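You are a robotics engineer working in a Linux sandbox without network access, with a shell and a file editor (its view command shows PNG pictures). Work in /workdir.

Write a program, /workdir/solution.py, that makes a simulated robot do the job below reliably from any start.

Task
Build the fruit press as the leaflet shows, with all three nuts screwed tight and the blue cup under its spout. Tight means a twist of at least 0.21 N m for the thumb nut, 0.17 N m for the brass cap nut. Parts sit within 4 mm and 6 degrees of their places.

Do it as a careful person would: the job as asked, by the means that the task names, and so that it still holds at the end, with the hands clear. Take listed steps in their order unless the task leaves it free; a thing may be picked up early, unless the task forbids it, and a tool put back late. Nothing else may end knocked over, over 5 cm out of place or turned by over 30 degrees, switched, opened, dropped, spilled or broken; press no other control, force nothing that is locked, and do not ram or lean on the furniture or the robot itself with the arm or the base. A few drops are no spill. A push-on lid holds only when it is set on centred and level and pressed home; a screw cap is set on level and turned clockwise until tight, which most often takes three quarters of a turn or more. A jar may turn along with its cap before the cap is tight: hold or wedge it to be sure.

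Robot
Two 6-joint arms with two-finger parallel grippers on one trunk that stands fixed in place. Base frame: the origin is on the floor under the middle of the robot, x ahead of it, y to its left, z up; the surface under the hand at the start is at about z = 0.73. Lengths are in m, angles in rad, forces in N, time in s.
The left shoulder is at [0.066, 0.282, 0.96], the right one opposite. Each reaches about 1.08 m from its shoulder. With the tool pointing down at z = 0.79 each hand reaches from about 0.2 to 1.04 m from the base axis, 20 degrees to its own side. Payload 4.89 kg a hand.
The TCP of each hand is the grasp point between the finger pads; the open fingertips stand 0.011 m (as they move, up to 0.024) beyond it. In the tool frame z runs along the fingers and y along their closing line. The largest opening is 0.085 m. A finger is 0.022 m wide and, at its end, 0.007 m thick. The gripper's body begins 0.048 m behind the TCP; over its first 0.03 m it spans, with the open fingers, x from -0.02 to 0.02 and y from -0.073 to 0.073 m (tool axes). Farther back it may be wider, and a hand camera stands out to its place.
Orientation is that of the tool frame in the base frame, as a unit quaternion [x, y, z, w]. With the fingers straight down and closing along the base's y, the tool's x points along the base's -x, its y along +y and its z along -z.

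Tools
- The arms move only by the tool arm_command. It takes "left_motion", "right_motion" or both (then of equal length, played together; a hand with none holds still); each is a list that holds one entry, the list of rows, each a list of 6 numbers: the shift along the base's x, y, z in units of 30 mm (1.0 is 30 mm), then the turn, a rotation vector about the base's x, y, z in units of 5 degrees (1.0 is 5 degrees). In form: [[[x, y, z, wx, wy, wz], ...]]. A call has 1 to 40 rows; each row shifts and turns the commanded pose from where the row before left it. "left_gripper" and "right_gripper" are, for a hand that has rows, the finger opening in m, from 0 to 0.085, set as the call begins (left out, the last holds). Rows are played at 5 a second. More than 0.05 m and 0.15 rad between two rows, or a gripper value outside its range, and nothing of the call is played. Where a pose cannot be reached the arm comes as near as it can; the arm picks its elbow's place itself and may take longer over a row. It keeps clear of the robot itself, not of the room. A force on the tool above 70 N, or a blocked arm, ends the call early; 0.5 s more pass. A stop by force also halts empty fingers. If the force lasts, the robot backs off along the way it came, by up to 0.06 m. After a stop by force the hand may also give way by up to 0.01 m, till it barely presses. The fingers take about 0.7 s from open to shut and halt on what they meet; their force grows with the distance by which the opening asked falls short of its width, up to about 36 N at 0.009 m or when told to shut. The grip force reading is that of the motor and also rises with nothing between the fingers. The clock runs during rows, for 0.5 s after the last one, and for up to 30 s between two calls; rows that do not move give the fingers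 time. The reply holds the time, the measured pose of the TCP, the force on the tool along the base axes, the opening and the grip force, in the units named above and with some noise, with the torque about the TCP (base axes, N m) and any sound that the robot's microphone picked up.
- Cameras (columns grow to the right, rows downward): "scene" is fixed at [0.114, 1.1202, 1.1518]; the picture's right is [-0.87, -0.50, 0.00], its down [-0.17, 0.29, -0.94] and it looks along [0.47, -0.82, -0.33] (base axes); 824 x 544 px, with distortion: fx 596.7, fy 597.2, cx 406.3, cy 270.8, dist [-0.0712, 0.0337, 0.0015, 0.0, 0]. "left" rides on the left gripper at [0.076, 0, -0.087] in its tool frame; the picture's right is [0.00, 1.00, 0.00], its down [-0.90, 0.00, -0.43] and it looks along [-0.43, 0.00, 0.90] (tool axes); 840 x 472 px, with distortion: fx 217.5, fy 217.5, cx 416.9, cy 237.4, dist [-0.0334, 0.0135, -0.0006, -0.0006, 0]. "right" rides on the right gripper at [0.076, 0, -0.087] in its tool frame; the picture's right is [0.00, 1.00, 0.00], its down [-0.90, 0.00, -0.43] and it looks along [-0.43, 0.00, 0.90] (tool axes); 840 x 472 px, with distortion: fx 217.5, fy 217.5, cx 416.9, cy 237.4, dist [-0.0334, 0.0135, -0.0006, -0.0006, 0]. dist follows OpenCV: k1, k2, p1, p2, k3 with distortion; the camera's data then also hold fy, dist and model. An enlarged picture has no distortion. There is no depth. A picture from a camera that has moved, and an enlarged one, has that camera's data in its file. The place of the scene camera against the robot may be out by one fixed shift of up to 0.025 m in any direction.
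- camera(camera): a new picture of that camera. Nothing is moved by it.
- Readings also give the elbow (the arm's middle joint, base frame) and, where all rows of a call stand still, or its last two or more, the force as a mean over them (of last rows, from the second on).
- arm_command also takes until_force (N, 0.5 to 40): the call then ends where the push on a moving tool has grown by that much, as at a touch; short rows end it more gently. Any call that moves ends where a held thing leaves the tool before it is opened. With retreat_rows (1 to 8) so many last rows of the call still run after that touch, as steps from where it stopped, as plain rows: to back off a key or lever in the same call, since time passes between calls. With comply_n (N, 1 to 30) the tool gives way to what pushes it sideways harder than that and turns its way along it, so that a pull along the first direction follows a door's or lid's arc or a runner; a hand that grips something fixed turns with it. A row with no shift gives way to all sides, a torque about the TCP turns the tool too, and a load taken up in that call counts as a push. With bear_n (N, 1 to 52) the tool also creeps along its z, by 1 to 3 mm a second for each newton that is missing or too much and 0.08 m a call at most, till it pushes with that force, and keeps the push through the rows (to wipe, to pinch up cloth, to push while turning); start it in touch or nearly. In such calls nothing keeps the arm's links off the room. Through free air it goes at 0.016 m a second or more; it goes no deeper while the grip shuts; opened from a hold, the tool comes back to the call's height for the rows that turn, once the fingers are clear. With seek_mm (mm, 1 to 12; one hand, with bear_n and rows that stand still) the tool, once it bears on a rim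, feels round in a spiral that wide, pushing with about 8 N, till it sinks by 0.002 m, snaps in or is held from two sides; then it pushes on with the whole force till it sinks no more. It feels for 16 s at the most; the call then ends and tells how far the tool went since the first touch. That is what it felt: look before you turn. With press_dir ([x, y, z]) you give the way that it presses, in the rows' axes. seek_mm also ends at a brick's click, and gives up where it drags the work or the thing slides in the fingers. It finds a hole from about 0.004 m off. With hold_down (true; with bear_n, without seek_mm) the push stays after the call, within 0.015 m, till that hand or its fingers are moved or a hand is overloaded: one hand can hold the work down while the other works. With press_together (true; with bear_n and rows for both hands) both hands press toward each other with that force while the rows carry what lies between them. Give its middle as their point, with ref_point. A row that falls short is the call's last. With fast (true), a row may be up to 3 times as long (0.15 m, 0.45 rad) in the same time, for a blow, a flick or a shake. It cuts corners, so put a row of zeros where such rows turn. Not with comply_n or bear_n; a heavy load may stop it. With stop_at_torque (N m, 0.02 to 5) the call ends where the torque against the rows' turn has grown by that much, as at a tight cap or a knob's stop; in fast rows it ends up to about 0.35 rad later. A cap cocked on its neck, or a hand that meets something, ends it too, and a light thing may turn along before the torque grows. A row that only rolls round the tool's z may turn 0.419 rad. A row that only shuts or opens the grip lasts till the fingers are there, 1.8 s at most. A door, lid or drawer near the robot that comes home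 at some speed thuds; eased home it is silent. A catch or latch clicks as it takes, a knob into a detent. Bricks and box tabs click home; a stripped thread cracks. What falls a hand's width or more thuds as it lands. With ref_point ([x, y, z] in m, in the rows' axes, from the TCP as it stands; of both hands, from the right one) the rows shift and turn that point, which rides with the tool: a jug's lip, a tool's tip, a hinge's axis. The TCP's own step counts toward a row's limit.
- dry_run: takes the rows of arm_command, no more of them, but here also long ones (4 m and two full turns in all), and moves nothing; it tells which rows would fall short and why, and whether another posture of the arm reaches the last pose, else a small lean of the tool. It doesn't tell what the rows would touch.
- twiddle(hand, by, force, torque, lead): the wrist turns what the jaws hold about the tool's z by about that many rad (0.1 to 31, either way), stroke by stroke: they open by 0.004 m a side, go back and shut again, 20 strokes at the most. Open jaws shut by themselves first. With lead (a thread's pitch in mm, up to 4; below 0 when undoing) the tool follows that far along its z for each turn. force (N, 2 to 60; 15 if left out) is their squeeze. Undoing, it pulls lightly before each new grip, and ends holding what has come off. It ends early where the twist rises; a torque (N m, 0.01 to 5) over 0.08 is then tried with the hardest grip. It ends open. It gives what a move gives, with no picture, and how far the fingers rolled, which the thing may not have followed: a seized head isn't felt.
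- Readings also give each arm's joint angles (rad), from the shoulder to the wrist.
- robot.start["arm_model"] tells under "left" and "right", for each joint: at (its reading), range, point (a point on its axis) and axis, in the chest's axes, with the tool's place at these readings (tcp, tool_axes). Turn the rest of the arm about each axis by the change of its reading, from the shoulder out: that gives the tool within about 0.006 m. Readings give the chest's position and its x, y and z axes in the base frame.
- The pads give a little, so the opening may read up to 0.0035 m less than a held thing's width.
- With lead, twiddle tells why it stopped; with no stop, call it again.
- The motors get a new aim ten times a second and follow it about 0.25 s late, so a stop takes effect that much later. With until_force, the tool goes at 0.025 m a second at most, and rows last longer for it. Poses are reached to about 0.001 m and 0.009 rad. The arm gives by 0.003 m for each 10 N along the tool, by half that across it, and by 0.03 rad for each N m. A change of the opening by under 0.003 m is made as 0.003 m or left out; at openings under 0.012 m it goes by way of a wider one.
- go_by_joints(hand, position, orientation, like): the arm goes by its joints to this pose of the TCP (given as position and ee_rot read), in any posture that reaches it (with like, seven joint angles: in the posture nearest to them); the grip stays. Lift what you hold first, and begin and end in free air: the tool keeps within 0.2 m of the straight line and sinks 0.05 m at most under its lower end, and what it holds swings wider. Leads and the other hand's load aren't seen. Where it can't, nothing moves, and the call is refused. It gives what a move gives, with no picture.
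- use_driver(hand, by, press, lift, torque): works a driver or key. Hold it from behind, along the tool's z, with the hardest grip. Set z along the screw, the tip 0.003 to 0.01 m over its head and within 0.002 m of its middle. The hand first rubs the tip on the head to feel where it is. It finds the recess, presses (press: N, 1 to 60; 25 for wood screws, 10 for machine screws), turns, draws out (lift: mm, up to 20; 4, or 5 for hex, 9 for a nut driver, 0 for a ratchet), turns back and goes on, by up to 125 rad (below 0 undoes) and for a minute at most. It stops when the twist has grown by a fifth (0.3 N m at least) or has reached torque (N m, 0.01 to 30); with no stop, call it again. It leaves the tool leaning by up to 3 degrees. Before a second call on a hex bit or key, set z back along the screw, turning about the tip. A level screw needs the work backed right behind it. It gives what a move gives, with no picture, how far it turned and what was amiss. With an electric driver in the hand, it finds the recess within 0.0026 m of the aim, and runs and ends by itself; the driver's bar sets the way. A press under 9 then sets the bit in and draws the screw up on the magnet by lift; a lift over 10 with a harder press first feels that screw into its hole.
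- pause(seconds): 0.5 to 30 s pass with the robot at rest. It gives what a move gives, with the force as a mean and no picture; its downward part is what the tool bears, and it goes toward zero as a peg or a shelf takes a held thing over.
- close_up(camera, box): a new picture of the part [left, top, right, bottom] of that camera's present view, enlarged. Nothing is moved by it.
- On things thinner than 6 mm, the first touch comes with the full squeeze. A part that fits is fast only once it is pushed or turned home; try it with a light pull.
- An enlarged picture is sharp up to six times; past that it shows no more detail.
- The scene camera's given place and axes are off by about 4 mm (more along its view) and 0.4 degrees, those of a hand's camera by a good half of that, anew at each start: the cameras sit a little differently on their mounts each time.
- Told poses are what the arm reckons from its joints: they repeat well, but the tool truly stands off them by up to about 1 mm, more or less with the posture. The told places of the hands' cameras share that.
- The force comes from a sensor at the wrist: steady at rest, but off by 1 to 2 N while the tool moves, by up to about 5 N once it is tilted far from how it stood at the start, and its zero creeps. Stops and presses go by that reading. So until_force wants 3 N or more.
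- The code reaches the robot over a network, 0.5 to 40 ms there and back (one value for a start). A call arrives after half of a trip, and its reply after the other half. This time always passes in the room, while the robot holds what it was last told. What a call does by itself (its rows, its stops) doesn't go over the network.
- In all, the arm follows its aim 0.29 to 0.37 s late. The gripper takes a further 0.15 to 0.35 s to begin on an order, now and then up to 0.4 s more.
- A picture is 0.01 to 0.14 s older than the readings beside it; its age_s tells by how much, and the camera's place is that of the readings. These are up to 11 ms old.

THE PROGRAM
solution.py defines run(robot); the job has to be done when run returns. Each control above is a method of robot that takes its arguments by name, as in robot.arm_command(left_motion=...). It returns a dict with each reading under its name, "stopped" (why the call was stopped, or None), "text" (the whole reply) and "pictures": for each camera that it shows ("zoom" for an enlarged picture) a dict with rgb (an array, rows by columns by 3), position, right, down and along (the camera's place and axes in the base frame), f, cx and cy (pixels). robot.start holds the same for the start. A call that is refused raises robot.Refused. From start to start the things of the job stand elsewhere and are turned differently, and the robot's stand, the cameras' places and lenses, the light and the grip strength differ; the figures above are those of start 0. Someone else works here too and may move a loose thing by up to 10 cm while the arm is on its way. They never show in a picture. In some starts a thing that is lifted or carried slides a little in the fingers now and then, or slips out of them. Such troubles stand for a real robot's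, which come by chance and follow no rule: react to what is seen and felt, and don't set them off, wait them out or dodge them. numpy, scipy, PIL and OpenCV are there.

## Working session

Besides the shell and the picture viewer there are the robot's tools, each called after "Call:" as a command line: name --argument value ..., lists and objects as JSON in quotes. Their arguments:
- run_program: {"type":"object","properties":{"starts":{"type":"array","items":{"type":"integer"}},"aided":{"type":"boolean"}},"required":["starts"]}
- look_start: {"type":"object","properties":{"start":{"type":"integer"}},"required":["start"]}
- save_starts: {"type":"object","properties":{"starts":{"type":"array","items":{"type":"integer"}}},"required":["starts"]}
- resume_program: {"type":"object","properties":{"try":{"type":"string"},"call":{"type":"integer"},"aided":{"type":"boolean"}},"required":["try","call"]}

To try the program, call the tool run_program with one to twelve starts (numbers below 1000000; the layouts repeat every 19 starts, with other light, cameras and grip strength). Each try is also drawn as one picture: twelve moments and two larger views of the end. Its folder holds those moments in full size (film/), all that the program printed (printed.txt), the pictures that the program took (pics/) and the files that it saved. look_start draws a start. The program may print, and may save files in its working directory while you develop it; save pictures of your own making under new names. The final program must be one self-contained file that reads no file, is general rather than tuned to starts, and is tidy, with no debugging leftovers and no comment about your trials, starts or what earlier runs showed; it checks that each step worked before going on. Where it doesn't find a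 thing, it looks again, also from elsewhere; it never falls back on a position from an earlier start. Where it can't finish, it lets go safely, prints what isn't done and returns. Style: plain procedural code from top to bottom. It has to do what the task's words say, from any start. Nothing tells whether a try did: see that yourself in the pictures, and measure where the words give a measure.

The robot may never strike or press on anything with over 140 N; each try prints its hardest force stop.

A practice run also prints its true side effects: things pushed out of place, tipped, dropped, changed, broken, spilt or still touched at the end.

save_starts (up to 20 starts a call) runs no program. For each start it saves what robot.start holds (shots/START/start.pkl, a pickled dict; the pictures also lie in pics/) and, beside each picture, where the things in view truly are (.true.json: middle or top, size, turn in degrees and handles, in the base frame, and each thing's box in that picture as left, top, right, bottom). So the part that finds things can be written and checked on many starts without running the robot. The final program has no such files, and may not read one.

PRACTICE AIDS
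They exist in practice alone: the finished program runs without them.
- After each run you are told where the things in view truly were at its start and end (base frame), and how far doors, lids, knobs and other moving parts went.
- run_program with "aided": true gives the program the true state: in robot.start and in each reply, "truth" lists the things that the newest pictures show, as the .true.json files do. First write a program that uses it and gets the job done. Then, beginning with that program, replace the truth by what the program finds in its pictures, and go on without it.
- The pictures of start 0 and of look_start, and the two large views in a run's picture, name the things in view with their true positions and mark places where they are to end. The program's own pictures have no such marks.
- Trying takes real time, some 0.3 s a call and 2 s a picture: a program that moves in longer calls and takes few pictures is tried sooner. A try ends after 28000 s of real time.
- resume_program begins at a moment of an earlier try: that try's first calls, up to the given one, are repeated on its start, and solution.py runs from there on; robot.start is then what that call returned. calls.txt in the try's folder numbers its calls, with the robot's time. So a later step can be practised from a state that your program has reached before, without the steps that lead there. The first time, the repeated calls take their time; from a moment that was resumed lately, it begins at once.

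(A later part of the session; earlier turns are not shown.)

```bash
cd /workdir; ls; ls src dev; wc -l src/*; cat dev/cfg.json
```

```text
dev
m.png
m1.png
m2.png
m3.png
pics
runs
shots
solution.py
src
start0
dev:
D17.pkl
F2.pkl
L17.pkl
S17.pkl
base0.py
build.py
cfg.json
draw.py
ed.py
eng.py
fit2.py
fit3.py
fit4.py
fitL.py
fitR.py
hooks.py
lg.sh
mem.txt
mont.py
names.py
p_floor.py
p_hoop.py
p_hoop2.py
p_hoop3.py
p_hoop4.py
p_small.py
shapefit.py
src_v1
t_a.py
t_arm.py
t_b.py
t_cal.py
t_col.py
t_cup.py
t_hold.py
t_plan.py
t_reach.py
t_search.py
t_sim.py
t_surv.py
tools.py
x_gather.py
x_grip.py
x_reach.py
x_shapes.py
x_steps.py

src:
00_head.py
10_geometry.py
20_parts.py
30_vision.py
35_search.py
40_room.py
45_motion.py
50_find.py
55_handle.py
57_recover.py
60_run.py
   35 src/00_head.py
  123 src/10_geometry.py
  116 src/20_parts.py
  146 src/30_vision.py
  114 src/35_search.py
  116 src/40_room.py
  175 src/45_motion.py
  128 src/50_find.py
  326 src/55_handle.py
  110 src/57_recover.py
  116 src/60_run.py
 1505 total
{"first":0,"last":19,"from":""}
```

```bash
cd /workdir; cat src/00_head* src/10_geometry* src/20_parts*
```

```text
"""Builds the fruit press in the leaflet's order, finding every part with the hand cameras.

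Poses are 4 x 4 frames in the base frame (m, rad). A part's frame has its origin under its middle; the stand's x runs
along its posts and its -y through the gap for the spout."""
from functools import lru_cache

import cv2
import numpy as np
from numpy.linalg import inv, norm
from scipy.spatial import ConvexHull
from scipy.spatial.transform import Rotation

HANDS = ("left", "right")
SIDE = {"left": 1, "right": -1}
OPEN = 0.085

STATE = {}     # the robot, the table's height, the full squeeze, extra room for the arms, the planner's leanings
READINGS = {}  # the robot's newest readings
AIM = {}       # hand: the commanded pose
BASE = {}      # hand: where the arm's base axis meets its shoulder's height
LENS = {}      # hand: the camera's wide picture, for its lens data
BALANCE = {}   # hand: the colour gains that make white things white
CAMERA = {}    # hand: the camera's told pose in the tool frame
MOUNT = {}     # hand: the calibrated correction to that pose
WORLD = {}     # name: pose of each part that is not in a hand
HELD = {}      # hand: (name, pose in the tool frame)
HOME = {}      # name: the pose in which the part last stood on the table or a tray
LOST = {}      # name: the spot near which a part has gone missing
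BUILT = {}     # name of each part that is in place: what it sits on


class Setback(Exception):
    """A step did not work out and may be tried again."""


# ---------------------------------------------------------------- frames

def frame(position=(0, 0, 0), yaw=0.0):
    """A level frame at this position, turned by yaw about the vertical."""
    T = np.eye(4)
    T[:2, :2] = [[np.cos(yaw), -np.sin(yaw)], [np.sin(yaw), np.cos(yaw)]]
    T[:3, 3] = position
    return T


def at(x=0.0, y=0.0, z=0.0, degrees=0.0):
    """The same from millimetres and degrees."""
    return frame((x / 1000, y / 1000, z / 1000), np.radians(degrees))


def twist(x):
    """The frame for a shift x[:3] and a rotation vector x[3:6]."""
    T = frame(x[:3])
    T[:3, :3] = cv2.Rodrigues(np.array(x[3:6], float))[0]
    return T


def shifted(T, dx=0.0, dy=0.0, dz=0.0):
    return frame((dx, dy, dz)) @ T


def apply(T, points):
    return np.asarray(points, float) @ T[:3, :3].T + T[:3, 3]


def yaw_of(T):
    return np.arctan2(T[1, 0] - T[0, 1], T[0, 0] + T[1, 1])


def tilt_of(T):
    return np.arccos(np.clip(T[2, 2], -1, 1))


def turn_between(A, B):
    return Rotation.from_matrix(B[:3, :3] @ A[:3, :3].T).as_rotvec()


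def wrap(angle, period=2 * np.pi):
    return (angle + period / 2) % period - period / 2


def apart(A, B):
    """Level distance between two frames."""
    return norm(A[:2, 3] - B[:2, 3])


# ---------------------------------------------------------------- shapes, as unions of convex solids (mm)

def lathe(profile, x=0.0, y=0.0, sides=36, phase=0.0):
    """Corners of a convex solid of revolution; profile lists (radius, height)."""
    a = np.radians(phase) + np.arange(sides) * 2 * np.pi / sides
    return np.vstack([np.c_[x + r * np.cos(a), y + r * np.sin(a), a * 0 + z] for r, z in profile])


def rod(radius, z0, z1, x=0.0, y=0.0, sides=36):
    return lathe([(radius, z0), (radius, z1)], x, y, sides)


def block(x0, x1, y0, y1, z0, z1):
    return np.array([(x, y, z) for x in (x0, x1) for y in (y0, y1) for z in (z0, z1)], float)


def turned(points, degrees):
    return apply(frame(yaw=np.radians(degrees)), points)


def wall(profile, angles, x=0.0):
    """A ring's segments between these angles; profile is its convex cross-section."""
    section = np.array([(r, 0, z) for r, z in profile], float)
    return [np.vstack([turned(section, a), turned(section, b)]) + (x, 0, 0) for a, b in zip(angles, angles[1:])]


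def tube(r0, r1, z0, z1, angles, x=0.0):
    return wall([(r0, z0), (r1, z0), (r1, z1), (r0, z1)], angles, x)


def hull_of(points):
    hull = ConvexHull(points)
    planes = hull.equations[np.unique(hull.equations.round(5), axis=0, return_index=True)[1]]
    middle = (points.min(0) + points.max(0)) / 2
    return hull, (planes, middle, norm(points - middle, axis=1).max())


def shape(solids, spacing, plain=()):
    """Points along the outer edges of the solids; the plain solids hide edges but have none."""
    corners = [np.asarray(s, float) / 1000 for s in list(solids) + list(plain)]
    hulls, bodies = zip(*map(hull_of, corners))
    rows = []
    for k, hull in enumerate(hulls[:len(solids)]):
        normals = hull.equations[:, :3]
        for i, (triangle, neighbours) in enumerate(zip(hull.simplices, hull.neighbors)):
            for c, j in enumerate(neighbours):
                if j > i and normals[i] @ normals[j] < 0.9999:
                    a, b = corners[k][np.delete(triangle, c)]
                    count = max(1, int(round(norm(b - a) * 1000 / spacing)))
                    rows += [np.r_[a + (b - a) * (m + 0.5) / count, (b - a) / norm(b - a), normals[i], normals[j], k]
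                             for m in range(count)]
    rows = np.array(rows).reshape(-1, 13)
    for k, (planes, _, _) in enumerate(bodies):
        rows = rows[(rows[:, 12] == k) | ((rows[:, :3] @ planes[:, :3].T + planes[:, 3]).max(1) > 5e-5)]
    return {"points": rows[:, :3], "tangents": rows[:, 3:6], "n1": rows[:, 6:9], "n2": rows[:, 9:12],
            "bodies": bodies, "solids": corners, "corners": np.vstack(corners)}


def hidden(points, eye, bodies):
    """Which points the convex bodies hide from the eye."""
    rays = eye - points
    out = np.zeros(len(points), bool)
    for planes, middle, radius in bodies:
        t = np.clip(((middle - points) * rays).sum(1) / (rays * rays).sum(1), 0, 1)
        near = np.flatnonzero(~out & (norm(points + t[:, None] * rays - middle, axis=1) < radius))
        if len(near):
            height = points[near] @ planes[:, :3].T + planes[:, 3]
            slope = rays[near] @ planes[:, :3].T
            t = -height / np.where(np.abs(slope) < 1e-12, 1e-12, slope)
            out[near] = np.where(slope <= -1e-12, t, 0).max(1) < np.where(slope > -1e-12, t, 1).min(1)
    return out


# ---------------------------------------------------------------- the parts

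POST_X, POST_TOP, STUD_TOP, PLATE_TOP = 106, 200, 232, 70
PAN_FLOOR, SLOT_FLOOR, SLOT_RADIUS, FLOOR_TOP, HOOP_SEAT = 4, 5, 48.6, 21, 77
CUP_OUT = 125
RACK = [(x, y) for y in (-35, 35) for x in range(-112, 113, 56)]
TRAY_TOP = 0.005
STAVE = np.vstack([block(-12, 12, -4.5, 4.5, 2.2, 85.8), block(-10.9, 10.9, -3.4, 3.4, 0, 88)])


def arc(count, start=0, end=360):
    return np.linspace(start, end, count + 1)


def ring_wall(angles):
    return wall([(78.8, PLATE_TOP), (86.2, PLATE_TOP), (86.2, 80), (81.2, 80), (78.8, 77)], angles)


def stand_shape():
    solids = [np.vstack([rod(29.3, 59.6, PLATE_TOP - 0.7, x, y, 24) for x in (-98.3, 98.3) for y in (-60.3, 60.3)])]
    solids += ring_wall(arc(28, -79.2, 259.2))
    for x in (-POST_X, POST_X):
        solids += [rod(12, PLATE_TOP, 77.7, x), rod(8, 77.7, POST_TOP, x), rod(3.9, POST_TOP, 226.5, x, sides=16),
                   lathe([(3.2, 226.5), (3.2, STUD_TOP - 1), (2.2, STUD_TOP)], x, sides=16)]
    return shape(solids, 5)


def pan_shape():
    solids = wall([(72.8, 0), (77.8, 0), (77.8, 22.3), (75.2, 22.3), (72.8, 19.2)], arc(28, -80.1, 260.1))
    solids += [block(x - 1.35, x + 1.35, -119.6, -73.2, 0, 16) for x in (-10.95, 10.95)]
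    lug = [(x, y, z) for x in (-12, 12) for y, z in ((60.6, PAN_FLOOR), (66, PAN_FLOOR), (66, 12.3), (63, 12.3), (60.6, 8))]
    solids += [turned(lug, 72 * k) for k in range(5)]
    return shape(solids, 4, [rod(72.5, 0, PAN_FLOOR), block(-9.6, 9.6, -119.6, -70, 0, PAN_FLOOR)])


def floor_shape():
    k = 1 / np.cos(np.pi / 10)
    solids = wall([(54.5 * k, 0), (59.8 * k, 0), (59.8 * k, 21), (56.5 * k, 21), (54.5 * k, 18)], arc(10))
    solids.append(lathe([(43.7 * k, 0), (43.7 * k, 21.5)], sides=10))
    return shape(solids, 4, [lathe([(57 * k, 0), (57 * k, SLOT_FLOOR)], sides=10)])


def bar_shape():
    solids = [block(-96, 96, -9, 9, 2, 17.6), rod(17.9, 0, 28), rod(7.2, 28, 68.5, sides=24), rod(11, 68.5, 72.5),
              lathe([(7.5, 72.5), (7.5, 86.3), (5.3, 88.2)], sides=4), rod(2.8, 88.2, 100, sides=16)]
    for x in (-POST_X, POST_X):
        solids += tube(4.6, 13.9, 0, 20.3, arc(24), x)
    return shape(solids, 3)


def wheel_shape():
    ball = lathe([(4.1, 0), (8, 4.4), (8, 11.6), (4.1, 16)], 50, sides=12)
    spoke = rod(4.4, 14, 44, sides=12)[:, ::-1] + (0, 0, 8)
    return shape(tube(8.25, 18.8, 0, 16, arc(4)) + [turned(s, 90 * k) for k in range(4) for s in (ball, spoke)], 3)


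def part(model, colour, level, symmetry):
    """level: height (mm) of the outline that is searched for; symmetry: equal turns in a circle, 0 if round."""
    return dict(model, colour=colour, level=level / 1000, symmetry=symmetry)


PARTS = {
    "stand": part(stand_shape(), "red", PLATE_TOP, 2),
    "cup": part(shape(wall([(25, 0), (28.9, 54), (25.7, 54), (22, 0)], arc(36)), 4, [rod(23, 0, 3)]), "blue", 54, 0),
    "pan": part(pan_shape(), "grey", 19.5, 1),
    "floor": part(floor_shape(), "dark", 21, 10),
    "stave": part(shape([STAVE], 2), "wood", 88, 2),
    "rack": part(shape([STAVE + (x, y, 0) for x, y in RACK], 3,
                       [block(x - 15.5, x + 15.5, y - 8, y + 8, 0, 22) for x, y in RACK]), "wood", 88, 2),
    "hoop": part(shape(wall([(60.6, 0), (61.4, 0), (61.4, 20), (45.5, 20), (45.5, 16)], arc(48)), 4), "grey", 20, 0),
    "plunger": part(shape([rod(42.5, 0, 16), lathe([(16, 16), (16, 88), (14, 90)]), rod(11.9, 90, 91)], 4),
                    "wood", 16, 0),
    "crossbar": part(bar_shape(), "red", 19, 2),
    "thumb nut": part(shape([lathe([(14.7, 6.3), (14.7, 19), (13.1, 21)]), rod(8, 0, 6.3)], 2), "dark", 18, 0),
    "handwheel": part(wheel_shape(), "red or dark", 14, 4),
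    "cap nut": part(shape([lathe([(12.2, 0), (12.2, 16.1), (8.55, 20.3)])], 2), "brass", 17, 0),
}
RING_BACK = shape(ring_wall(arc(4, 66, 114)), 2)
RING_BACK = dict(RING_BACK, **{key: RING_BACK[key][np.abs(RING_BACK["points"][:, 0]) < 0.012]
                               for key in ("points", "tangents", "n1", "n2")})
FIXTURES = {"holder": shape([block(-15.5, 15.5, -8, 8, 0, 22)], 4),
            "leaflet": shape([], 1, [block(0.37 * z, 200, -240, 240, 0, z + 15) for z in range(0, 280, 15)])}


def kind_of(name):
    return name.rstrip(" 0123456789")


def model_of(name):
    return FIXTURES.get(kind_of(name)) or PARTS[kind_of(name)]


def scenery(*without):
    return [(model_of(name), T) for name, T in WORLD.items() if name not in without]


def fingertip(width):
    """How far the fingertips stand beyond the TCP at this opening."""
    return np.sqrt(0.05715 ** 2 - (width / 2 - 0.0052) ** 2) - 0.0330


@lru_cache(None)
def hand_shape(width_mm):
    """The gripper with its camera, in the tool frame."""
    half, tip = width_mm / 2, fingertip(width_mm / 1000) * 1000
    elbow = 64 + half * 0.28
    finger = [block(-11, 11, half, half + 7, tip - 38, tip), block(-11, 11, half + 6, half + 13, tip - 42, tip - 6),
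              np.vstack([block(-19, 19, half, half + 29, tip - 52, tip - 41), block(-19, 19, 5, elbow, -98, tip - 85)])]
    body = np.vstack([block(-19, 19, -18, 18, -60, -48), block(-19, 19, -42, 42, -105, -78)])
    return shape([], 1, finger + [f * (1, -1, 1) for f in finger] + [body, rod(39, -200, -97, sides=12),
                                                                   block(-54, -30, -25, 25, -128, -81)])


CAMERA_BODY = shape([], 1, [block(59, 100, -25, 25, -118, -78)])
```

```bash
cd /workdir; cat src/30_vision* src/35_search* src/40_room*
```

```text
# ---------------------------------------------------------------- fitting shapes to pictures

NUDGES = [twist(1e-5 * axis) for axis in np.eye(6)]


def camera_of(view):
    return view["told"] @ MOUNT[view["hand"]]


def pixels(view, camera, points):
    q = (points - camera[:3, 3]) @ camera[:3, :3]
    depth = np.maximum(q[..., 2], 1e-3)
    x, y = q[..., 0] / depth, q[..., 1] / depth
    if "dist" in view:
        k1, k2, p1, p2 = view["dist"][:4]
        r2 = np.minimum(x * x + y * y, 6.0)
        gain = 1 + k1 * r2 + k2 * r2 * r2
        x, y = x * gain + 2 * p1 * x * y + p2 * (r2 + 2 * x * x), y * gain + p1 * (r2 + 2 * y * y) + 2 * p2 * x * y
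    return np.stack([view["cx"] + view["f"] * x, view["cy"] + view.get("fy", view["f"]) * y], -1)


def visible_edges(view, model, T, others):
    """Indices of the model's edge points that this view should show."""
    camera = camera_of(view)
    eye = apply(inv(T), camera[:3, 3])
    P, n1, n2 = model["points"], model["n1"], model["n2"]
    rays = (eye - P) / norm(eye - P, axis=1)[:, None]
    f1, f2 = (rays * n1).sum(1), (rays * n2).sum(1)
    drawn = (f1 * f2 < 0) | ((f1 > 0) & (f2 > 0) & ((n1 * n2).sum(1) < 0.85))
    drawn &= np.abs((rays * model["tangents"]).sum(1)) < 0.95
    drawn &= apply(T, P)[:, 2] > STATE["table"] + TRAY_TOP + 0.003
    uv = pixels(view, camera, apply(T, P))
    rows, columns = view["rgb"].shape[:2]
    index = np.flatnonzero(drawn & (uv > 5).all(1) & (uv < (columns - 6, rows - 6)).all(1))
    lifted = P[index] + 1e-4 * (n1 + n2)[index]
    keep = ~hidden(lifted, eye, model["bodies"])
    for other, W in list(others) + view["fingers"]:
        keep[keep] = ~hidden(apply(inv(W) @ T, lifted[keep]), apply(inv(W), camera[:3, 3]), other["bodies"])
    return index[keep]


def edge_candidates(view, uv, normals, step):
    """The strongest colour edges along each normal: their offsets in pixels and their weights."""
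    blur = round(max(0.8, 0.6 * step) * 2) / 2
    if blur not in view["blurred"]:
        view["blurred"][blur] = cv2.GaussianBlur(view["rgb"].astype(np.float32), (0, 0), blur)
    offsets = np.arange(-15, 16) * step
    profile = 0
    for side in (-2.0, 0.0, 2.0):
        line = uv[:, None] + offsets[None, :, None] * normals[:, None] + side * (normals[:, ::-1] * (1, -1))[:, None]
        profile = profile + cv2.remap(view["blurred"][blur], line.astype(np.float32), None, cv2.INTER_LINEAR,
                                      borderMode=cv2.BORDER_REPLICATE) / 3
    change = profile[:, 2:] - profile[:, :-2]
    slope = norm(change - 0.5 * change.mean(2, keepdims=True), axis=2) / (profile[:, 1:-1].mean(2) + 60)
    before, here, after = slope[:, :-2], slope[:, 1:-1], slope[:, 2:]
    peaks = np.where((here > before) & (here >= after), here, 0)
    exact = offsets[2:-2] + step * 0.5 * (after - before) / np.maximum(2 * here - before - after, 1e-9)
    best = np.argsort(-peaks, axis=1)[:, :4]
    strength = np.take_along_axis(peaks, best, 1)
    weights = strength ** 3 / (strength ** 3 + 0.03 ** 3) * np.sqrt(strength / (strength[:, :1] + 1e-9))
    return np.where(strength > 0, np.take_along_axis(exact, best, 1), 0), weights


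def measure_edges(view, points, tangents, reach):
    """Looks for edges within reach (m) across these world points."""
    camera = camera_of(view)
    uv = pixels(view, camera, points)
    along = pixels(view, camera, points + 1e-4 * tangents) - uv
    normals = along[:, ::-1] * (1, -1) / (norm(along, axis=1)[:, None] + 1e-12)
    scale = view["f"] / np.median((points - camera[:3, 3]) @ camera[:3, 2])
    step = max(0.6, reach * scale / 12)
    return (uv, normals, step, scale) + edge_candidates(view, uv, normals, step)


def solve_edges(jacobian, offsets, weights, widths, prior, x):
    """The step that lays the most points on edges, each point choosing softly among its candidates."""
    dx = np.zeros(len(x))
    for shrink in (1.0, 1.0, 0.7, 0.7, 0.5, 0.5, 0.35, 0.35):
        width = np.maximum(widths * shrink, 0.9)[:, None]
        w = weights * np.exp(-0.5 * ((offsets - (jacobian @ dx)[:, None]) / width) ** 2)
        w = w / (w.sum(1, keepdims=True) + 0.25) / width ** 2
        H = (jacobian * w.sum(1)[:, None]).T @ jacobian + np.diag(prior ** -2.0)
        dx = np.linalg.solve(H, jacobian.T @ (w * offsets).sum(1) - x / prior ** 2)
    return dx


def fit_all(views, things, slack, reaches, others=(), mount=None, pivot=np.eye(4)):
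    """Adjusts the poses of things, a list of (model, pose), and with mount that hand's camera too.

    slack gives how far a pose may move along and about the axes of pivot, a frame in the thing's own.
    Returns the poses and their scores."""
    count = 6 * len(things)
    prior = np.maximum(np.r_[np.tile(slack, len(things)), [0.002] * 3 + [0.004] * 3], 1e-7)
    x = np.zeros(count + 6)
    first_mount = MOUNT[mount] if mount else None
    poses = [T for _, T in things]
    for reach in reaches:
        blocks = []
        for view in views:
            camera = camera_of(view)
            for k, (model, _) in enumerate(things):
                T = poses[k]
                rest = [(m, W) for j, ((m, _), W) in enumerate(zip(things, poses)) if j != k]
                index = visible_edges(view, model, T, list(others) + rest)
                if len(index) < 6:
                    continue
                P = model["points"][index]
                uv, normals, step, _, offsets, weights = measure_edges(
                    view, apply(T, P), model["tangents"][index] @ T[:3, :3].T, reach)
                J = np.zeros((len(P), len(x)))
                for i, nudge in enumerate(NUDGES):
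                    if slack[i]:
                        moved = apply(T @ pivot @ nudge @ inv(pivot), P)
                        J[:, 6 * k + i] = ((pixels(view, camera, moved) - uv) * normals).sum(1) / 1e-5
                    if mount:
                        J[:, count + i] = ((pixels(view, camera @ nudge, apply(T, P)) - uv) * normals).sum(1) / 1e-5
                blocks.append((J, offsets, weights, np.full(len(P), 5 * step if step > 0.6 else 2.0)))
        if not blocks:
            return poses, [0.0] * len(things)
        x += solve_edges(*map(np.concatenate, zip(*blocks)), prior, x)
        poses = [T @ pivot @ twist(x[6 * k:6 * k + 6]) @ inv(pivot) for k, (_, T) in enumerate(things)]
        if mount:
            MOUNT[mount] = first_mount @ twist(x[count:])
    placed = [(model, T) for (model, _), T in zip(things, poses)]
    return poses, [score(views, *placed[k], list(others) + placed[:k] + placed[k + 1:]) for k in range(len(placed))]


def fit(views, model, T, slack, reaches, others=(), pivot=np.eye(4)):
    slack = np.multiply(slack, [1, 1, 1, 1, 1, model["symmetry"] > 0])
    poses, scores = fit_all(views, [(model, T)], slack, reaches, others, pivot=pivot)
    return poses[0], scores[0]


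def score(views, model, T, others=()):
    """The share of the model's visible edge points that lie on an edge in the pictures."""
    hits = [np.zeros(0)]
    for view in views:
        index = visible_edges(view, model, T, others)
        if len(index) >= 6:
            _, _, _, scale, offsets, weights = measure_edges(
                view, apply(T, model["points"][index]), model["tangents"][index] @ T[:3, :3].T, 0)
            hits.append((weights * np.exp(-0.5 * (offsets / max(1.0, 0.0003 * scale)) ** 2)).max(1))
    hits = np.concatenate(hits)
    return hits.sum() / (len(hits) + 5)


# ---------------------------------------------------------------- searching pictures for parts

def coloured(rgb, colour):
    """How well each pixel has this colour, from 0 to 1."""
    r, g, b = np.moveaxis(np.log(rgb + 6.0), -1, 0)
    warm, yellow = r - g, g - b

    def above(value, limit, softness):
        return np.clip((value - limit) / softness + 0.5, 0, 1)

    grey = above(0.27, np.abs(warm), 0.1) * above(0.3, np.abs(yellow), 0.1)
    dark = grey * above(np.log(0.6 * np.percentile(rgb.max(-1), 90) + 6), np.maximum(r, b), 0.25)
    red = above(warm, 0.62, 0.15)
    return {"red": red, "dark": dark, "red or dark": np.maximum(red, dark), "grey": grey * (1 - 0.7 * dark),
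            "blue": above(b - r, 0.45, 0.2), "brass": above(yellow - warm, 0.36, 0.16),
            "wood": above(r - b, 0.35, 0.15) * (1 - red)}[colour]


def top_view(view, middle, z, radius, cell):
    """The picture as it would lie on the level z; rows run along y and columns along x."""
    steps = np.arange(-int(radius / cell), int(radius / cell) + 1) * cell
    x, y = np.meshgrid(middle[0] + steps, middle[1] + steps)
    uv = pixels(view, camera_of(view), np.stack([x, y, x * 0 + z], -1)).astype(np.float32)
    rgb = cv2.remap(cv2.GaussianBlur(view["rgb"].astype(np.float32), (0, 0), 0.7), uv, None, cv2.INTER_LINEAR,
                    borderMode=cv2.BORDER_REPLICATE)
    return rgb * BALANCE[view["hand"]], x, y, (uv > 0).all(-1) & (uv < view["rgb"].shape[1::-1]).all(-1)


def edge_field(rgb):
    """Edge directions as doubled angles, with a strength that saturates."""
    smooth = cv2.GaussianBlur(rgb, (0, 0), 0.8)
    gx, gy = (cv2.Sobel(smooth, -1, dx, 1 - dx) / (8 * smooth.mean(2, keepdims=True) + 480) for dx in (1, 0))
    c, s = (gx * gx - gy * gy).sum(2), 2 * (gx * gy).sum(2)
    strength = np.hypot(c, s) + 0.025 ** 2
    return c / strength, s / strength


def outline_template(model, rest, level, yaw, cell):
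    """The outline and the filled section of a part at this level, as correlation kernels."""
    T = frame(yaw=yaw) @ rest
    P, t = apply(T, model["points"]), model["tangents"] @ T[:3, :3].T
    upward = (model["n1"] + model["n2"]) @ T[2, :3] > -0.01
    keep = (np.abs(P[:, 2] - level) < 0.0045) & (np.abs(t[:, 2]) < 0.3) & upward
    half = int(np.abs(P[keep, :2]).max() / cell) + 3
    column, row = (np.round(P[keep, :2] / cell).astype(int) + half).T
    angle = 2 * np.arctan2(t[keep, 0], -t[keep, 1])
    kernels = np.zeros((3, 2 * half + 1, 2 * half + 1), np.float32)
    np.add.at(kernels[0], (row, column), np.cos(angle) / keep.sum())
    np.add.at(kernels[1], (row, column), np.sin(angle) / keep.sum())
    for corners in model["solids"]:
        Q = apply(T, corners)
        if abs(Q[:, 2].max() - level) < 0.0045:
            cv2.fillConvexPoly(kernels[2], cv2.convexHull(np.round(Q[:, :2] / cell).astype(np.int32) + half), 1)
    kernels[2] /= kernels[2].sum()
    return kernels


def search(view, model, middle, radius, foot, count, rest=np.eye(4), level=None, symmetry=None):
    """The likeliest poses of a part that rests on the height foot, within radius of middle."""
    level = model["level"] if level is None else level
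    symmetry = model["symmetry"] if symmetry is None else symmetry
    size = norm(apply(rest, model["corners"])[:, :2], axis=1).max()
    cell = 0.001 if size < 0.03 else 0.0015 if size < 0.07 else 0.002
    rgb, x, y, seen = top_view(view, middle, foot + level, radius + size, cell)
    fields = [f * seen for f in edge_field(rgb) + (coloured(rgb, model["colour"]).astype(np.float32),)]
    turns = int(2 * np.pi / symmetry * size / cell / 2.5) + 1 if symmetry else 1
    best, best_yaw = np.full(x.shape, -1.0), np.zeros(x.shape)
    for yaw in np.arange(turns) * 2 * np.pi / max(symmetry, 1) / turns:
        c, s, fill = (cv2.filter2D(f, -1, k, borderType=cv2.BORDER_CONSTANT)
                      for f, k in zip(fields, outline_template(model, rest, level, yaw, cell)))
        value = (c + s + 0.2) * np.clip(fill / 0.7, 0, 1)
        best_yaw[value > best] = yaw
        best = np.maximum(best, value)
    best[np.hypot(x - middle[0], y - middle[1]) > radius] = -1
    found = []
    while len(found) < count and best.max() > 0.3:
        peak = np.unravel_index(best.argmax(), best.shape)
        found.append((frame((x[peak], y[peak], foot), best_yaw[peak]) @ rest, best[peak]))
        best[np.hypot(x - x[peak], y - y[peak]) < max(0.012, size / 4)] = -1
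    return found


def likeliest(views, model, T, moves, others, cell=0.001):
    """The pose T @ move whose edges lie best on those in the pictures, blurred to this cell size."""
    poses = T @ np.array(moves)
    turn = poses[:, :3, :3].transpose(0, 2, 1)
    value = np.zeros(len(poses))
    for view in views:
        camera = camera_of(view)
        index = visible_edges(view, model, T, others)
        index = index[::len(index) // 300 + 1]
        if len(index) >= 6:
            points = model["points"][index] @ turn + poses[:, None, :3, 3]
            uv = pixels(view, camera, points)
            along = pixels(view, camera, points + 1e-4 * model["tangents"][index] @ turn) - uv
            angle = 2 * np.arctan2(along[..., 0], -along[..., 1])
            zoom = min(1, norm(points[0].mean(0) - camera[:3, 3]) / view["f"] / cell)
            small = cv2.resize(view["rgb"].astype(np.float32), None, fx=zoom, fy=zoom, interpolation=cv2.INTER_AREA)
            c, s = (cv2.remap(field, ((uv + 0.5) * zoom - 0.5).astype(np.float32), None, cv2.INTER_LINEAR)
                    for field in edge_field(small))
            value += (c * np.cos(angle) + s * np.sin(angle)).sum(1)
    return poses[value.argmax()] if value.any() else T


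def turns(count):
    return [frame(yaw=2 * np.pi * k / count) for k in range(count)]


def nearby(model):
    """Level moves of up to 12 mm and 16 degrees."""
    steps = np.arange(-12, 13, 2)
    angles = {0: [0], 1: range(-16, 17, 2)}.get(model["symmetry"], range(-6, 7, 2))
    return [at(x, y, 0, a) for x in steps for y in steps for a in angles]


# ---------------------------------------------------------------- room for the arms

DOWN = np.diag([-1.0, 1.0, -1.0, 1.0])
MAP_CELL, MAP_CORNER, MAP_SIZE = 0.002, np.array([0.0, -0.8]), (600, 900)
UPPER_ARM, FOREARM, LINK_RADIUS = 0.425, 0.392, 0.064
BALL = lathe([(np.sin(a), -np.cos(a)) for a in (0.15, 0.4, 0.65, 0.9, 1.15, 1.5)], sides=17)


def cells(points):
    """Rows and columns of these points on the maps."""
    column, row = np.clip(np.round((points[:, :2] - MAP_CORNER) / MAP_CELL), 0, np.subtract(MAP_SIZE, 1)).T
    return row.astype(np.int32), column.astype(np.int32)


def disc(radius):
    return cv2.getStructuringElement(cv2.MORPH_ELLIPSE, (2 * round(radius / MAP_CELL) + 1,) * 2)


def height_map(margin, *without):
    """The top of everything that is known to stand on the table, widened by margin."""
    heights = np.full(MAP_SIZE[::-1], STATE["table"], np.float32)
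    solids = [apply(T, solid) for model, T in scenery(*without) for solid in model["solids"]]
    for corners in sorted(solids, key=lambda c: c[:, 2].max()):
        cv2.fillConvexPoly(heights, cv2.convexHull(np.c_[cells(corners)[::-1]]), float(corners[:, 2].max()))
    return cv2.dilate(heights, disc(margin))


@lru_cache(None)
def hand_points(width_mm):
    """Points all over the surface of the gripper and its camera, in the tool frame."""
    points = []
    for model in (hand_shape(width_mm), CAMERA_BODY):
        for corners, (planes, _, _) in zip(model["solids"], model["bodies"]):
            axes = [np.linspace(a, b, int((b - a) / 0.005) + 2) for a, b in zip(corners.min(0), corners.max(0))]
            grid = np.stack(np.meshgrid(*axes), -1).reshape(-1, 3)
            depth = -(grid @ planes[:, :3].T + planes[:, 3]).max(1)
            points += [corners, grid[(depth > -1e-6) & (depth < 0.003)]]
    return np.vstack(points)


def heading(hand, point):
    """The direction of the arm's plane while its wrist is over this point."""
    d = point[:2] - BASE[hand][:2]
    return np.arctan2(d[1], d[0]) + SIDE[hand] * np.arcsin(min(1, 0.134 / norm(d)))


def posture(hand, T):
    """The tool's lean (a rotation vector) and roll, both against the arm's heading."""
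    M = frame(yaw=-heading(hand, T[:3, 3] - 0.242 * T[:3, 2])) @ T @ DOWN
    return turn_between(frame(yaw=yaw_of(M)), M), yaw_of(M)


def arm_points(hand, T, spare=0.003):
    """Points on the underside of wrist and forearm, or None if the pose is not within reach with this to spare."""
    centre = T[:3, 3] - 0.242 * T[:3, 2]
    ahead, left, up = frame(yaw=heading(hand, centre))[:3, :3].T
    axis = np.cross(T[:3, 2], left)
    inner = centre - 0.1 * axis / norm(axis)
    outer = inner + 0.127 * SIDE[hand] * left
    r, h = (outer - BASE[hand]) @ ahead, (outer - BASE[hand]) @ up
    span = np.hypot(r, h)
    lean, roll = posture(hand, T)
    if not 0.16 < span < UPPER_ARM + FOREARM - spare or abs(roll) > 2.9 - norm(lean) / 2:
        return None
    if any(norm((T[:3, 3] - base)[:2]) < (0.23 if side == hand else 0.34) for side, base in BASE.items()):
        return None
    rise = np.arctan2(h, r) + np.arccos((UPPER_ARM ** 2 + span ** 2 - FOREARM ** 2) / (2 * UPPER_ARM * span))
    elbow = BASE[hand] + UPPER_ARM * (np.cos(rise) * ahead + np.sin(rise) * up)
    line = np.vstack([np.linspace(centre, inner, 8), np.linspace(inner, outer, 10)]
                     + [np.linspace(outer, elbow, 28) + out * SIDE[hand] * left for out in (-0.01, 0.02)])
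    return (line[:, None] + BALL * (LINK_RADIUS + STATE["wary"])).reshape(-1, 3)


def headroom(hand, T, width, heights, load=None):
    """The least height of arm, hand and load (name, pose in the tool) over the map; -inf if out of reach."""
    arm = arm_points(hand, T)
    if arm is None:
        return -np.inf
    points = [arm, apply(T, hand_points(round(width * 1000)))]
    if load:
        points.append(apply(T @ load[1], np.vstack([model_of(load[0])[key] for key in ("points", "corners")])))
    points = np.vstack(points)
    return (points[:, 2] - heights[cells(points)]).min()


def poses_between(hand, start, goal):
    """Poses along the straight line, with the roll kept inside the wrist's range."""
    (lean0, roll0), (lean1, roll1) = posture(hand, start), posture(hand, goal)
    wrist0, wrist1 = (T[:3, 3] - 0.242 * T[:3, 2] for T in (start, goal))
    turn = abs(roll1 - roll0 + heading(hand, wrist1) - heading(hand, wrist0)) + norm(lean1 - lean0)
    count = int(max(apart(start, goal) / 0.035, turn / 0.125)) + 1
    return [frame(start[:3, 3] + s * (goal - start)[:3, 3], heading(hand, wrist0 + s * (wrist1 - wrist0)))
            @ twist(np.r_[0, 0, 0, lean0 + s * (lean1 - lean0)]) @ frame(yaw=roll0 + s * (roll1 - roll0)) @ DOWN
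            for s in np.linspace(0, 1, count + 1)]


def route(hand, start, goal, width, load=None, margins=(0.024, 0.018, 0.012)):
    """Poses that rise from start, pass over everything and end straight above goal; None if there are none."""
    line = poses_between(hand, start, goal)
    for margin in margins:
        heights = height_map(margin)
        lifts = np.zeros(len(line))
        for _ in range(2):
            lifts += [np.clip(1.5 * margin - 0.011 - headroom(hand, shifted(T, dz=dz), width, heights, load), 0, 1)
                      for T, dz in zip(line, lifts)]
        least = lifts + [T[2, 3] for T in line]
        z = np.minimum(np.maximum.accumulate(least), np.maximum.accumulate(least[::-1])[::-1])
        z = np.maximum(z, np.maximum(np.r_[z[1:], 0], np.r_[0, z[:-1]]))
        choices = [[shifted(T, dz=height - T[2, 3]) for height in np.linspace(high, low, 6)]
                   for T, high, low in zip(line, z, least)]
        poses = [next((T for T in choice if arm_points(hand, T) is not None), None) for choice in choices]
        if all(T is not None for T in poses):
            return poses
    return None
```

```bash
cd /workdir; cat src/45_motion* src/50_find*
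```

```text
# ---------------------------------------------------------------- moving and looking

STILL = [0.0] * 6


def call(control, **arguments):
    reply = getattr(STATE["robot"], control)(**arguments)
    READINGS.update(reply)
    return reply


def tool(hand):
    T = frame(READINGS[hand + "_position"])
    T[:3, :3] = Rotation.from_quat(READINGS[hand + "_ee_rot"]).as_matrix()
    return T


def opening(hand):
    return float(np.clip(READINGS[hand + "_width"], 0, OPEN))


def squeezed(name):
    """The opening that is asked for to hold this part; the thin cup gets less than the full squeeze."""
    return 0.052 if name == "cup" else 0.0


def pointing_down(hand, position, roll=0.0):
    return frame(position, heading(hand, np.array(position)) + roll) @ DOWN


def rows_between(start, goal, pace):
    shift, turn = (goal - start)[:3, 3], turn_between(start, goal)
    count = int(max(norm(shift) / pace, norm(turn) / 0.145)) + 1
    return [[float(v) for v in np.r_[shift / 0.03, turn / np.radians(5)] / count]] * count


def play(hand, rows, width=None, **options):
    """Plays the rows, keeps track of the commanded pose, and returns the reason if they were stopped."""
    if width is not None:
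        options[hand + "_gripper"] = float(width)
    for k in range(0, len(rows), 40):
        stopped = call("arm_command", **{hand + "_motion": [rows[k:k + 40]]}, **options)["stopped"]
        steps = np.array(rows[k:k + 40]) * np.repeat([0.03, np.radians(5)], 3)
        if stopped:
            way = steps[:, :3].sum(0)
            steps *= (tool(hand) - AIM[hand])[:3, 3] @ way / max(way @ way, 1e-9)
        for step in steps:
            AIM[hand] = frame(AIM[hand][:3, 3]) @ twist(step) @ frame(-AIM[hand][:3, 3]) @ AIM[hand]
        free = norm(READINGS[hand + "_wrist_force"]) < 6
        if norm((tool(hand) - AIM[hand])[:3, 3]) > 0.002 or norm(turn_between(tool(hand), AIM[hand])) > 0.02:
            AIM[hand] = tool(hand) if stopped or free else AIM[hand]
        elif free and not stopped and steps.any():
            AIM[hand][:3, 3] += (tool(hand) - AIM[hand])[:3, 3] / 2
        if hand in HELD and ("left the tool" in (stopped or "") or opening(hand) < squeezed(HELD[hand][0]) + 0.0008):
            name, hold = HELD.pop(hand)
            LOST[name] = (tool(hand) @ hold)[:2, 3]
            raise Setback(f"the {kind_of(name)} is not in the fingers any more")
        if "blocked" in (stopped or ""):
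            STATE["wary"] = min(STATE["wary"] + 0.01, 0.02)
        if stopped:
            return stopped
    return None


def glide(hand, goal, pace=0.02, width=None, **options):
    """Goes straight to the goal, by at most pace a row."""
    return play(hand, rows_between(AIM[hand], goal, pace) + [STILL] * (1 + ("until_force" in options)), width, **options)


def rise(hand, height, pace=0.02):
    return glide(hand, shifted(AIM[hand], dz=height), pace)


def set_fingers(hand, width):
    play(hand, [STILL] * 2, width)


def travel(hand, goal, width=None):
    """Goes over everything to the goal, where the fingers have this opening."""
    if width is not None and width < opening(hand) - 0.002:
        set_fingers(hand, width)
    start = AIM[hand]
    poses = route(hand, start, goal, opening(hand), HELD.get(hand))
    if poses is None:
        via = pointing_down(hand, BASE[hand] + (0.42, -0.15 * SIDE[hand], 0.2))
        legs = [route(hand, a, b, opening(hand), HELD.get(hand)) for a, b in ((start, via), (via, goal))]
        if not all(legs):
            raise Setback(f"the {hand} arm has no way there")
        poses = legs[0] + legs[1]
    rows = rows_between(start, poses[0], 0.035) + [STILL] * int(poses[0][2, 3] > start[2, 3] + 0.02)
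    for a, b in zip(poses, poses[1:]):
        rows += rows_between(a, b, 0.048)
    rows += [STILL] * int(poses[-1][2, 3] > goal[2, 3] + 0.02) + rows_between(poses[-1], goal, 0.035) + [STILL] * 2
    stopped = play(hand, rows)
    if not stopped and norm((tool(hand) - goal)[:3, 3]) > 0.002:
        stopped = glide(hand, goal)
    if stopped or norm((tool(hand) - goal)[:3, 3]) > 0.006:
        raise Setback(f"the {hand} arm was held up on its way")
    if width is not None and width > opening(hand) + 0.002:
        set_fingers(hand, width)


def park(hand):
    home = pointing_down(hand, BASE[hand] + (0.34, 0.24 * SIDE[hand], 0.18))
    if apart(tool(hand), home) > 0.02:
        travel(hand, home)


def take_turn(hand):
    """Gets the other arm out of this one's way."""
    park(HANDS[hand == "left"])


def as_view(hand, picture):
    told = frame(picture["position"])
    told[:3, :3] = Rotation.from_matrix(np.c_[picture["right"], picture["down"], picture["along"]]).as_matrix()
    fingers = [(hand_shape(round(opening(hand) * 1000)), tool(hand))]
    return dict(picture, told=told, hand=hand, blurred={}, fingers=fingers)


def look(hand, points):
    """A picture by the hand's camera, enlarged round these points."""
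    size = np.array(LENS[hand]["rgb"].shape[1::-1], float)
    uv = pixels(LENS[hand], tool(hand) @ CAMERA[hand] @ MOUNT[hand], points)
    low, high = np.clip(uv.min(0) - 10, 0, size), np.clip(uv.max(0) + 10, 0, size)
    half = size * np.clip(((high - low) / size).max(), 1 / 6, 1) / 2
    middle = np.clip((low + high) / 2, half, size - half)
    box = [int(round(v)) for v in np.r_[middle - half, middle + half]]
    return as_view(hand, call("close_up", camera=hand, box=box)["pictures"]["zoom"])


def look_at(hand, name, T):
    return look(hand, apply(T, model_of(name)["corners"]))


def around(point, radius, height=0.0):
    return point + rod(radius, 0, height, sides=12)


def look_over(hand, spot, radius, height=0.33, roll=None):
    """A picture of the table within radius of the spot, from as nearly above it as the arm gets."""
    take_turn(hand)
    heights = height_map(0.015)
    toward_base = (BASE[hand][:2] - spot) / norm(BASE[hand][:2] - spot)
    for back in np.arange(0, 0.25, 0.04):
        for lift in (0, 0.05, 0.1, 0.15):
            eye = np.r_[spot + back * toward_base, STATE["table"] + height + lift]
            T = frame(eye, 0 if roll is None else heading(hand, eye) + roll) @ frame((0.045, 0, 0)) @ DOWN
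            if headroom(hand, T, OPEN, heights, HELD.get(hand)) > 0.015:
                travel(hand, T, None if hand in HELD else OPEN)
                return look(hand, around(np.r_[spot, STATE["table"]], radius, 0.06))
    raise Setback("a place is out of the arm's sight")


def feel_down(hand, depth, force=4.0):
    """Lowers the hand gently by up to depth and tells whether it touched."""
    return bool(glide(hand, shifted(AIM[hand], dz=-depth), 0.002, until_force=force))


def begin(robot):
    for record in (STATE, READINGS, WORLD, HELD, HOME, LOST, BUILT):
        record.clear()
    STATE.update(robot=robot, table=0.73, wary=0.0)
    READINGS.update(robot.start)
    for hand in HANDS:
        AIM[hand] = tool(hand)
        BASE[hand] = np.add(robot.start["chest position"], robot.start["arm_model"][hand]["point"][0])
        LENS[hand] = as_view(hand, robot.start["pictures"][hand])
        CAMERA[hand] = inv(tool(hand)) @ LENS[hand]["told"]
        MOUNT[hand] = np.eye(4)
        colours = LENS[hand]["rgb"].reshape(-1, 3)
        white = np.median(colours[colours[:, 2] >= np.percentile(colours[:, 2], 92)], 0)
        BALANCE[hand] = (white.mean() / white).astype(np.float32)


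# ---------------------------------------------------------------- finding the parts

ROUGH = (0.006, 0.006, 0, 0, 0, 0.1)
UPRIGHT = (0.004, 0.004, 0.003, 0, 0, 0.08)
FREE = (0.004, 0.004, 0.003, 0.05, 0.05, 0.08)
FAR, NEAR = (0.008, 0.005, 0.003, 0.0015, 0.0008, 0.0005), (0.003, 0.0015, 0.0008, 0.0005)
SURE, FOUND, LIKELY = 0.45, 0.35, 0.2
STATIONS = [(x, y) for x in (0, 0.18, -0.14) for y in (0.3, 0, -0.3, 0.5, -0.5)]


def hand_near(spot):
    return min(HANDS, key=lambda hand: norm(spot - BASE[hand][:2]))


def vacant(name, T):
    """Whether a part at this pose would stand clear of all the known ones."""
    corners = apply(T, model_of(name)["corners"])
    points = (corners + corners.mean(0)) / 2
    heights = height_map(0, name, "stand", "leaflet")
    return (heights[cells(points)] > points[:, 2] + 0.003).mean() < 0.3


def sighting(view, name, spot, radius):
    """How convincing the best match for the part in this view is, and its pose."""
    model, others = model_of(name), scenery(name)
    best = (0.0, None)
    foot = STATE["table"] + (0 if name == "stand" else TRAY_TOP)
    for T, value in search(view, model, spot, radius, foot, 3 if model["symmetry"] == 1 else 6):
        if value * 0.85 > best[0] and vacant(name, T):
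            T = likeliest([view], model, T, nearby(model), others)
            if model["symmetry"] == 1:
                T = likeliest([view], model, T, turns(180), others)
            T, quality = fit([view], model, T, ROUGH, (0.005, 0.003, 0.0015, 0.001), others)
            shown = len(visible_edges(view, model, T, others)) / (len(visible_edges(view, model, T, ())) + 1e-6)
            if value * quality * shown > best[0] and vacant(name, T):
                best = (value * quality * shown, T)
    return best


def find(name, spots, seen=()):
    """Looks for a part in the views already taken, then from above one spot after the other."""
    WORLD.pop(name, None)
    best = (0.0, None)
    for k, (view, spot) in enumerate(list(seen) + [(None, spot) for spot in spots]):
        if best[0] > SURE or (best[0] > LIKELY and k >= max(len(seen), 2)):
            break
        try:
            view = view or look_over(hand_near(spot), spot, 0.19, roll=0.6 * (-1) ** k)
        except Setback:
            continue
        best = max(best, sighting(view, name, spot, 0.24), key=lambda match: match[0])
    if best[0] < LIKELY:
        raise Setback(f"the {kind_of(name)} is nowhere to be seen")
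    WORLD[name] = best[1]


def stations():
    return [WORLD["stand"][:2, 3] + offset for offset in STATIONS]


def calibrate(hand, name, spots):
    """Views a level thing from above the spots with the wrist rolled, and fits the camera's mount to it."""
    take_turn(hand)
    model = model_of(name)
    for _ in range(3):
        groups = []
        for spot, roll in spots:
            point = apply(WORLD[name], np.divide(spot, 1000))
            travel(hand, pointing_down(hand, point + (0, 0, 0.06), roll), 0.06)
            groups.append([look(hand, around(point - (0, 0, 0.05), 0.014, 0.05)), look_at(hand, name, WORLD[name])])
        MOUNT[hand] = np.eye(4)
        start = frame(np.r_[WORLD[name][:2, 3], STATE["table"] + TRAY_TOP * (name != "stand")], yaw_of(WORLD[name]))
        views = sum(groups, [])
        (T,), _ = fit_all(views, [(model, start)], (0.01, 0.01, 0, 0, 0, 0.05), FAR, mount=hand)
        if min(score(group, model, T) for group in groups) > 0.4:
            WORLD[name] = T
            return views
        MOUNT[hand] = np.eye(4)
        find(name, [WORLD[name][:2, 3]])
    raise Setback(f"the {hand} camera could not be calibrated")


def find_stand():
    """Finds the stand, feels its height, calibrates the left camera on it and tells which side has the gap."""
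    middle = np.array([0.55, 0.15])
    value, T = max((sighting(LENS[hand], "stand", middle, 0.4) for hand in HANDS), key=lambda match: match[0])
    if value > SURE:
        WORLD["stand"] = T
    else:
        find("stand", [middle + offset for offset in STATIONS])
    take_turn("left")
    across = wrap(yaw_of(WORLD["stand"]) + np.pi / 2, np.pi)
    travel("left", frame(apply(WORLD["stand"], (0, 0, PLATE_TOP / 1000 + 0.045)), across) @ DOWN, 0)
    if not feel_down("left", 0.05):
        raise Setback("the stand's plate was not felt")
    STATE["table"] = tool("left")[2, 3] - fingertip(0) - PLATE_TOP / 1000
    STATE["squeeze"] = 1.22 * READINGS["left_gripper_force"]
    rise("left", 0.02)
    views = calibrate("left", "stand", [((x, 0, STUD_TOP), roll) for x, roll in (
        (POST_X, -2.3), (POST_X, -0.7), (POST_X, 0.9), (-POST_X, 2.3), (-POST_X, 0))])
    WORLD["stand"] = max((WORLD["stand"] @ frame(yaw=a) for a in (0, np.pi)), key=lambda T: score(views, RING_BACK, T))


def survey():
    """Finds every part, and calibrates the right camera on the staves."""
    for hand in HANDS:
        if tool(hand)[2, 3] < STATE["table"] + 0.25:
            rise(hand, STATE["table"] + 0.3 - tool(hand)[2, 3])
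    WORLD.clear()
    find_stand()
    left, middle, right = stations()[:3]
    seen = [(look_over("left", spot, 0.19), spot) for spot in (middle, left)][::-1]
    seen.append((look_over("right", right, 0.19), right))
    for name in ("cup", "floor", "hoop", "pan", "plunger"):
        find(name, stations(), seen)
    behind = max(apply(WORLD[name], model_of(name)["corners"])[:, 0].max() for name in WORLD if name != "stand")
    WORLD["leaflet"] = frame((behind + 0.04, left[1], STATE["table"]))
    for name in ("rack", "crossbar"):
        find(name, stations(), seen[::-1])
    calibrate("right", "rack", [((0, 35, 88), -2.2), ((0, 35, 88), 0), ((0, -35, 88), 2.2), ((56, -35, 88), 0.8)])
    rack = WORLD.pop("rack")
    for k, (x, y) in enumerate(RACK):
        WORLD[f"stave {k}"] = WORLD[f"holder {k}"] = rack @ frame((x / 1000, y / 1000, 0))
    for name in ("crossbar", "handwheel", "cap nut", "thumb nut 0", "thumb nut 1"):
        find(name, stations(), seen[::-1])
    HOME.update((name, T) for name, T in WORLD.items() if name != "leaflet")
```

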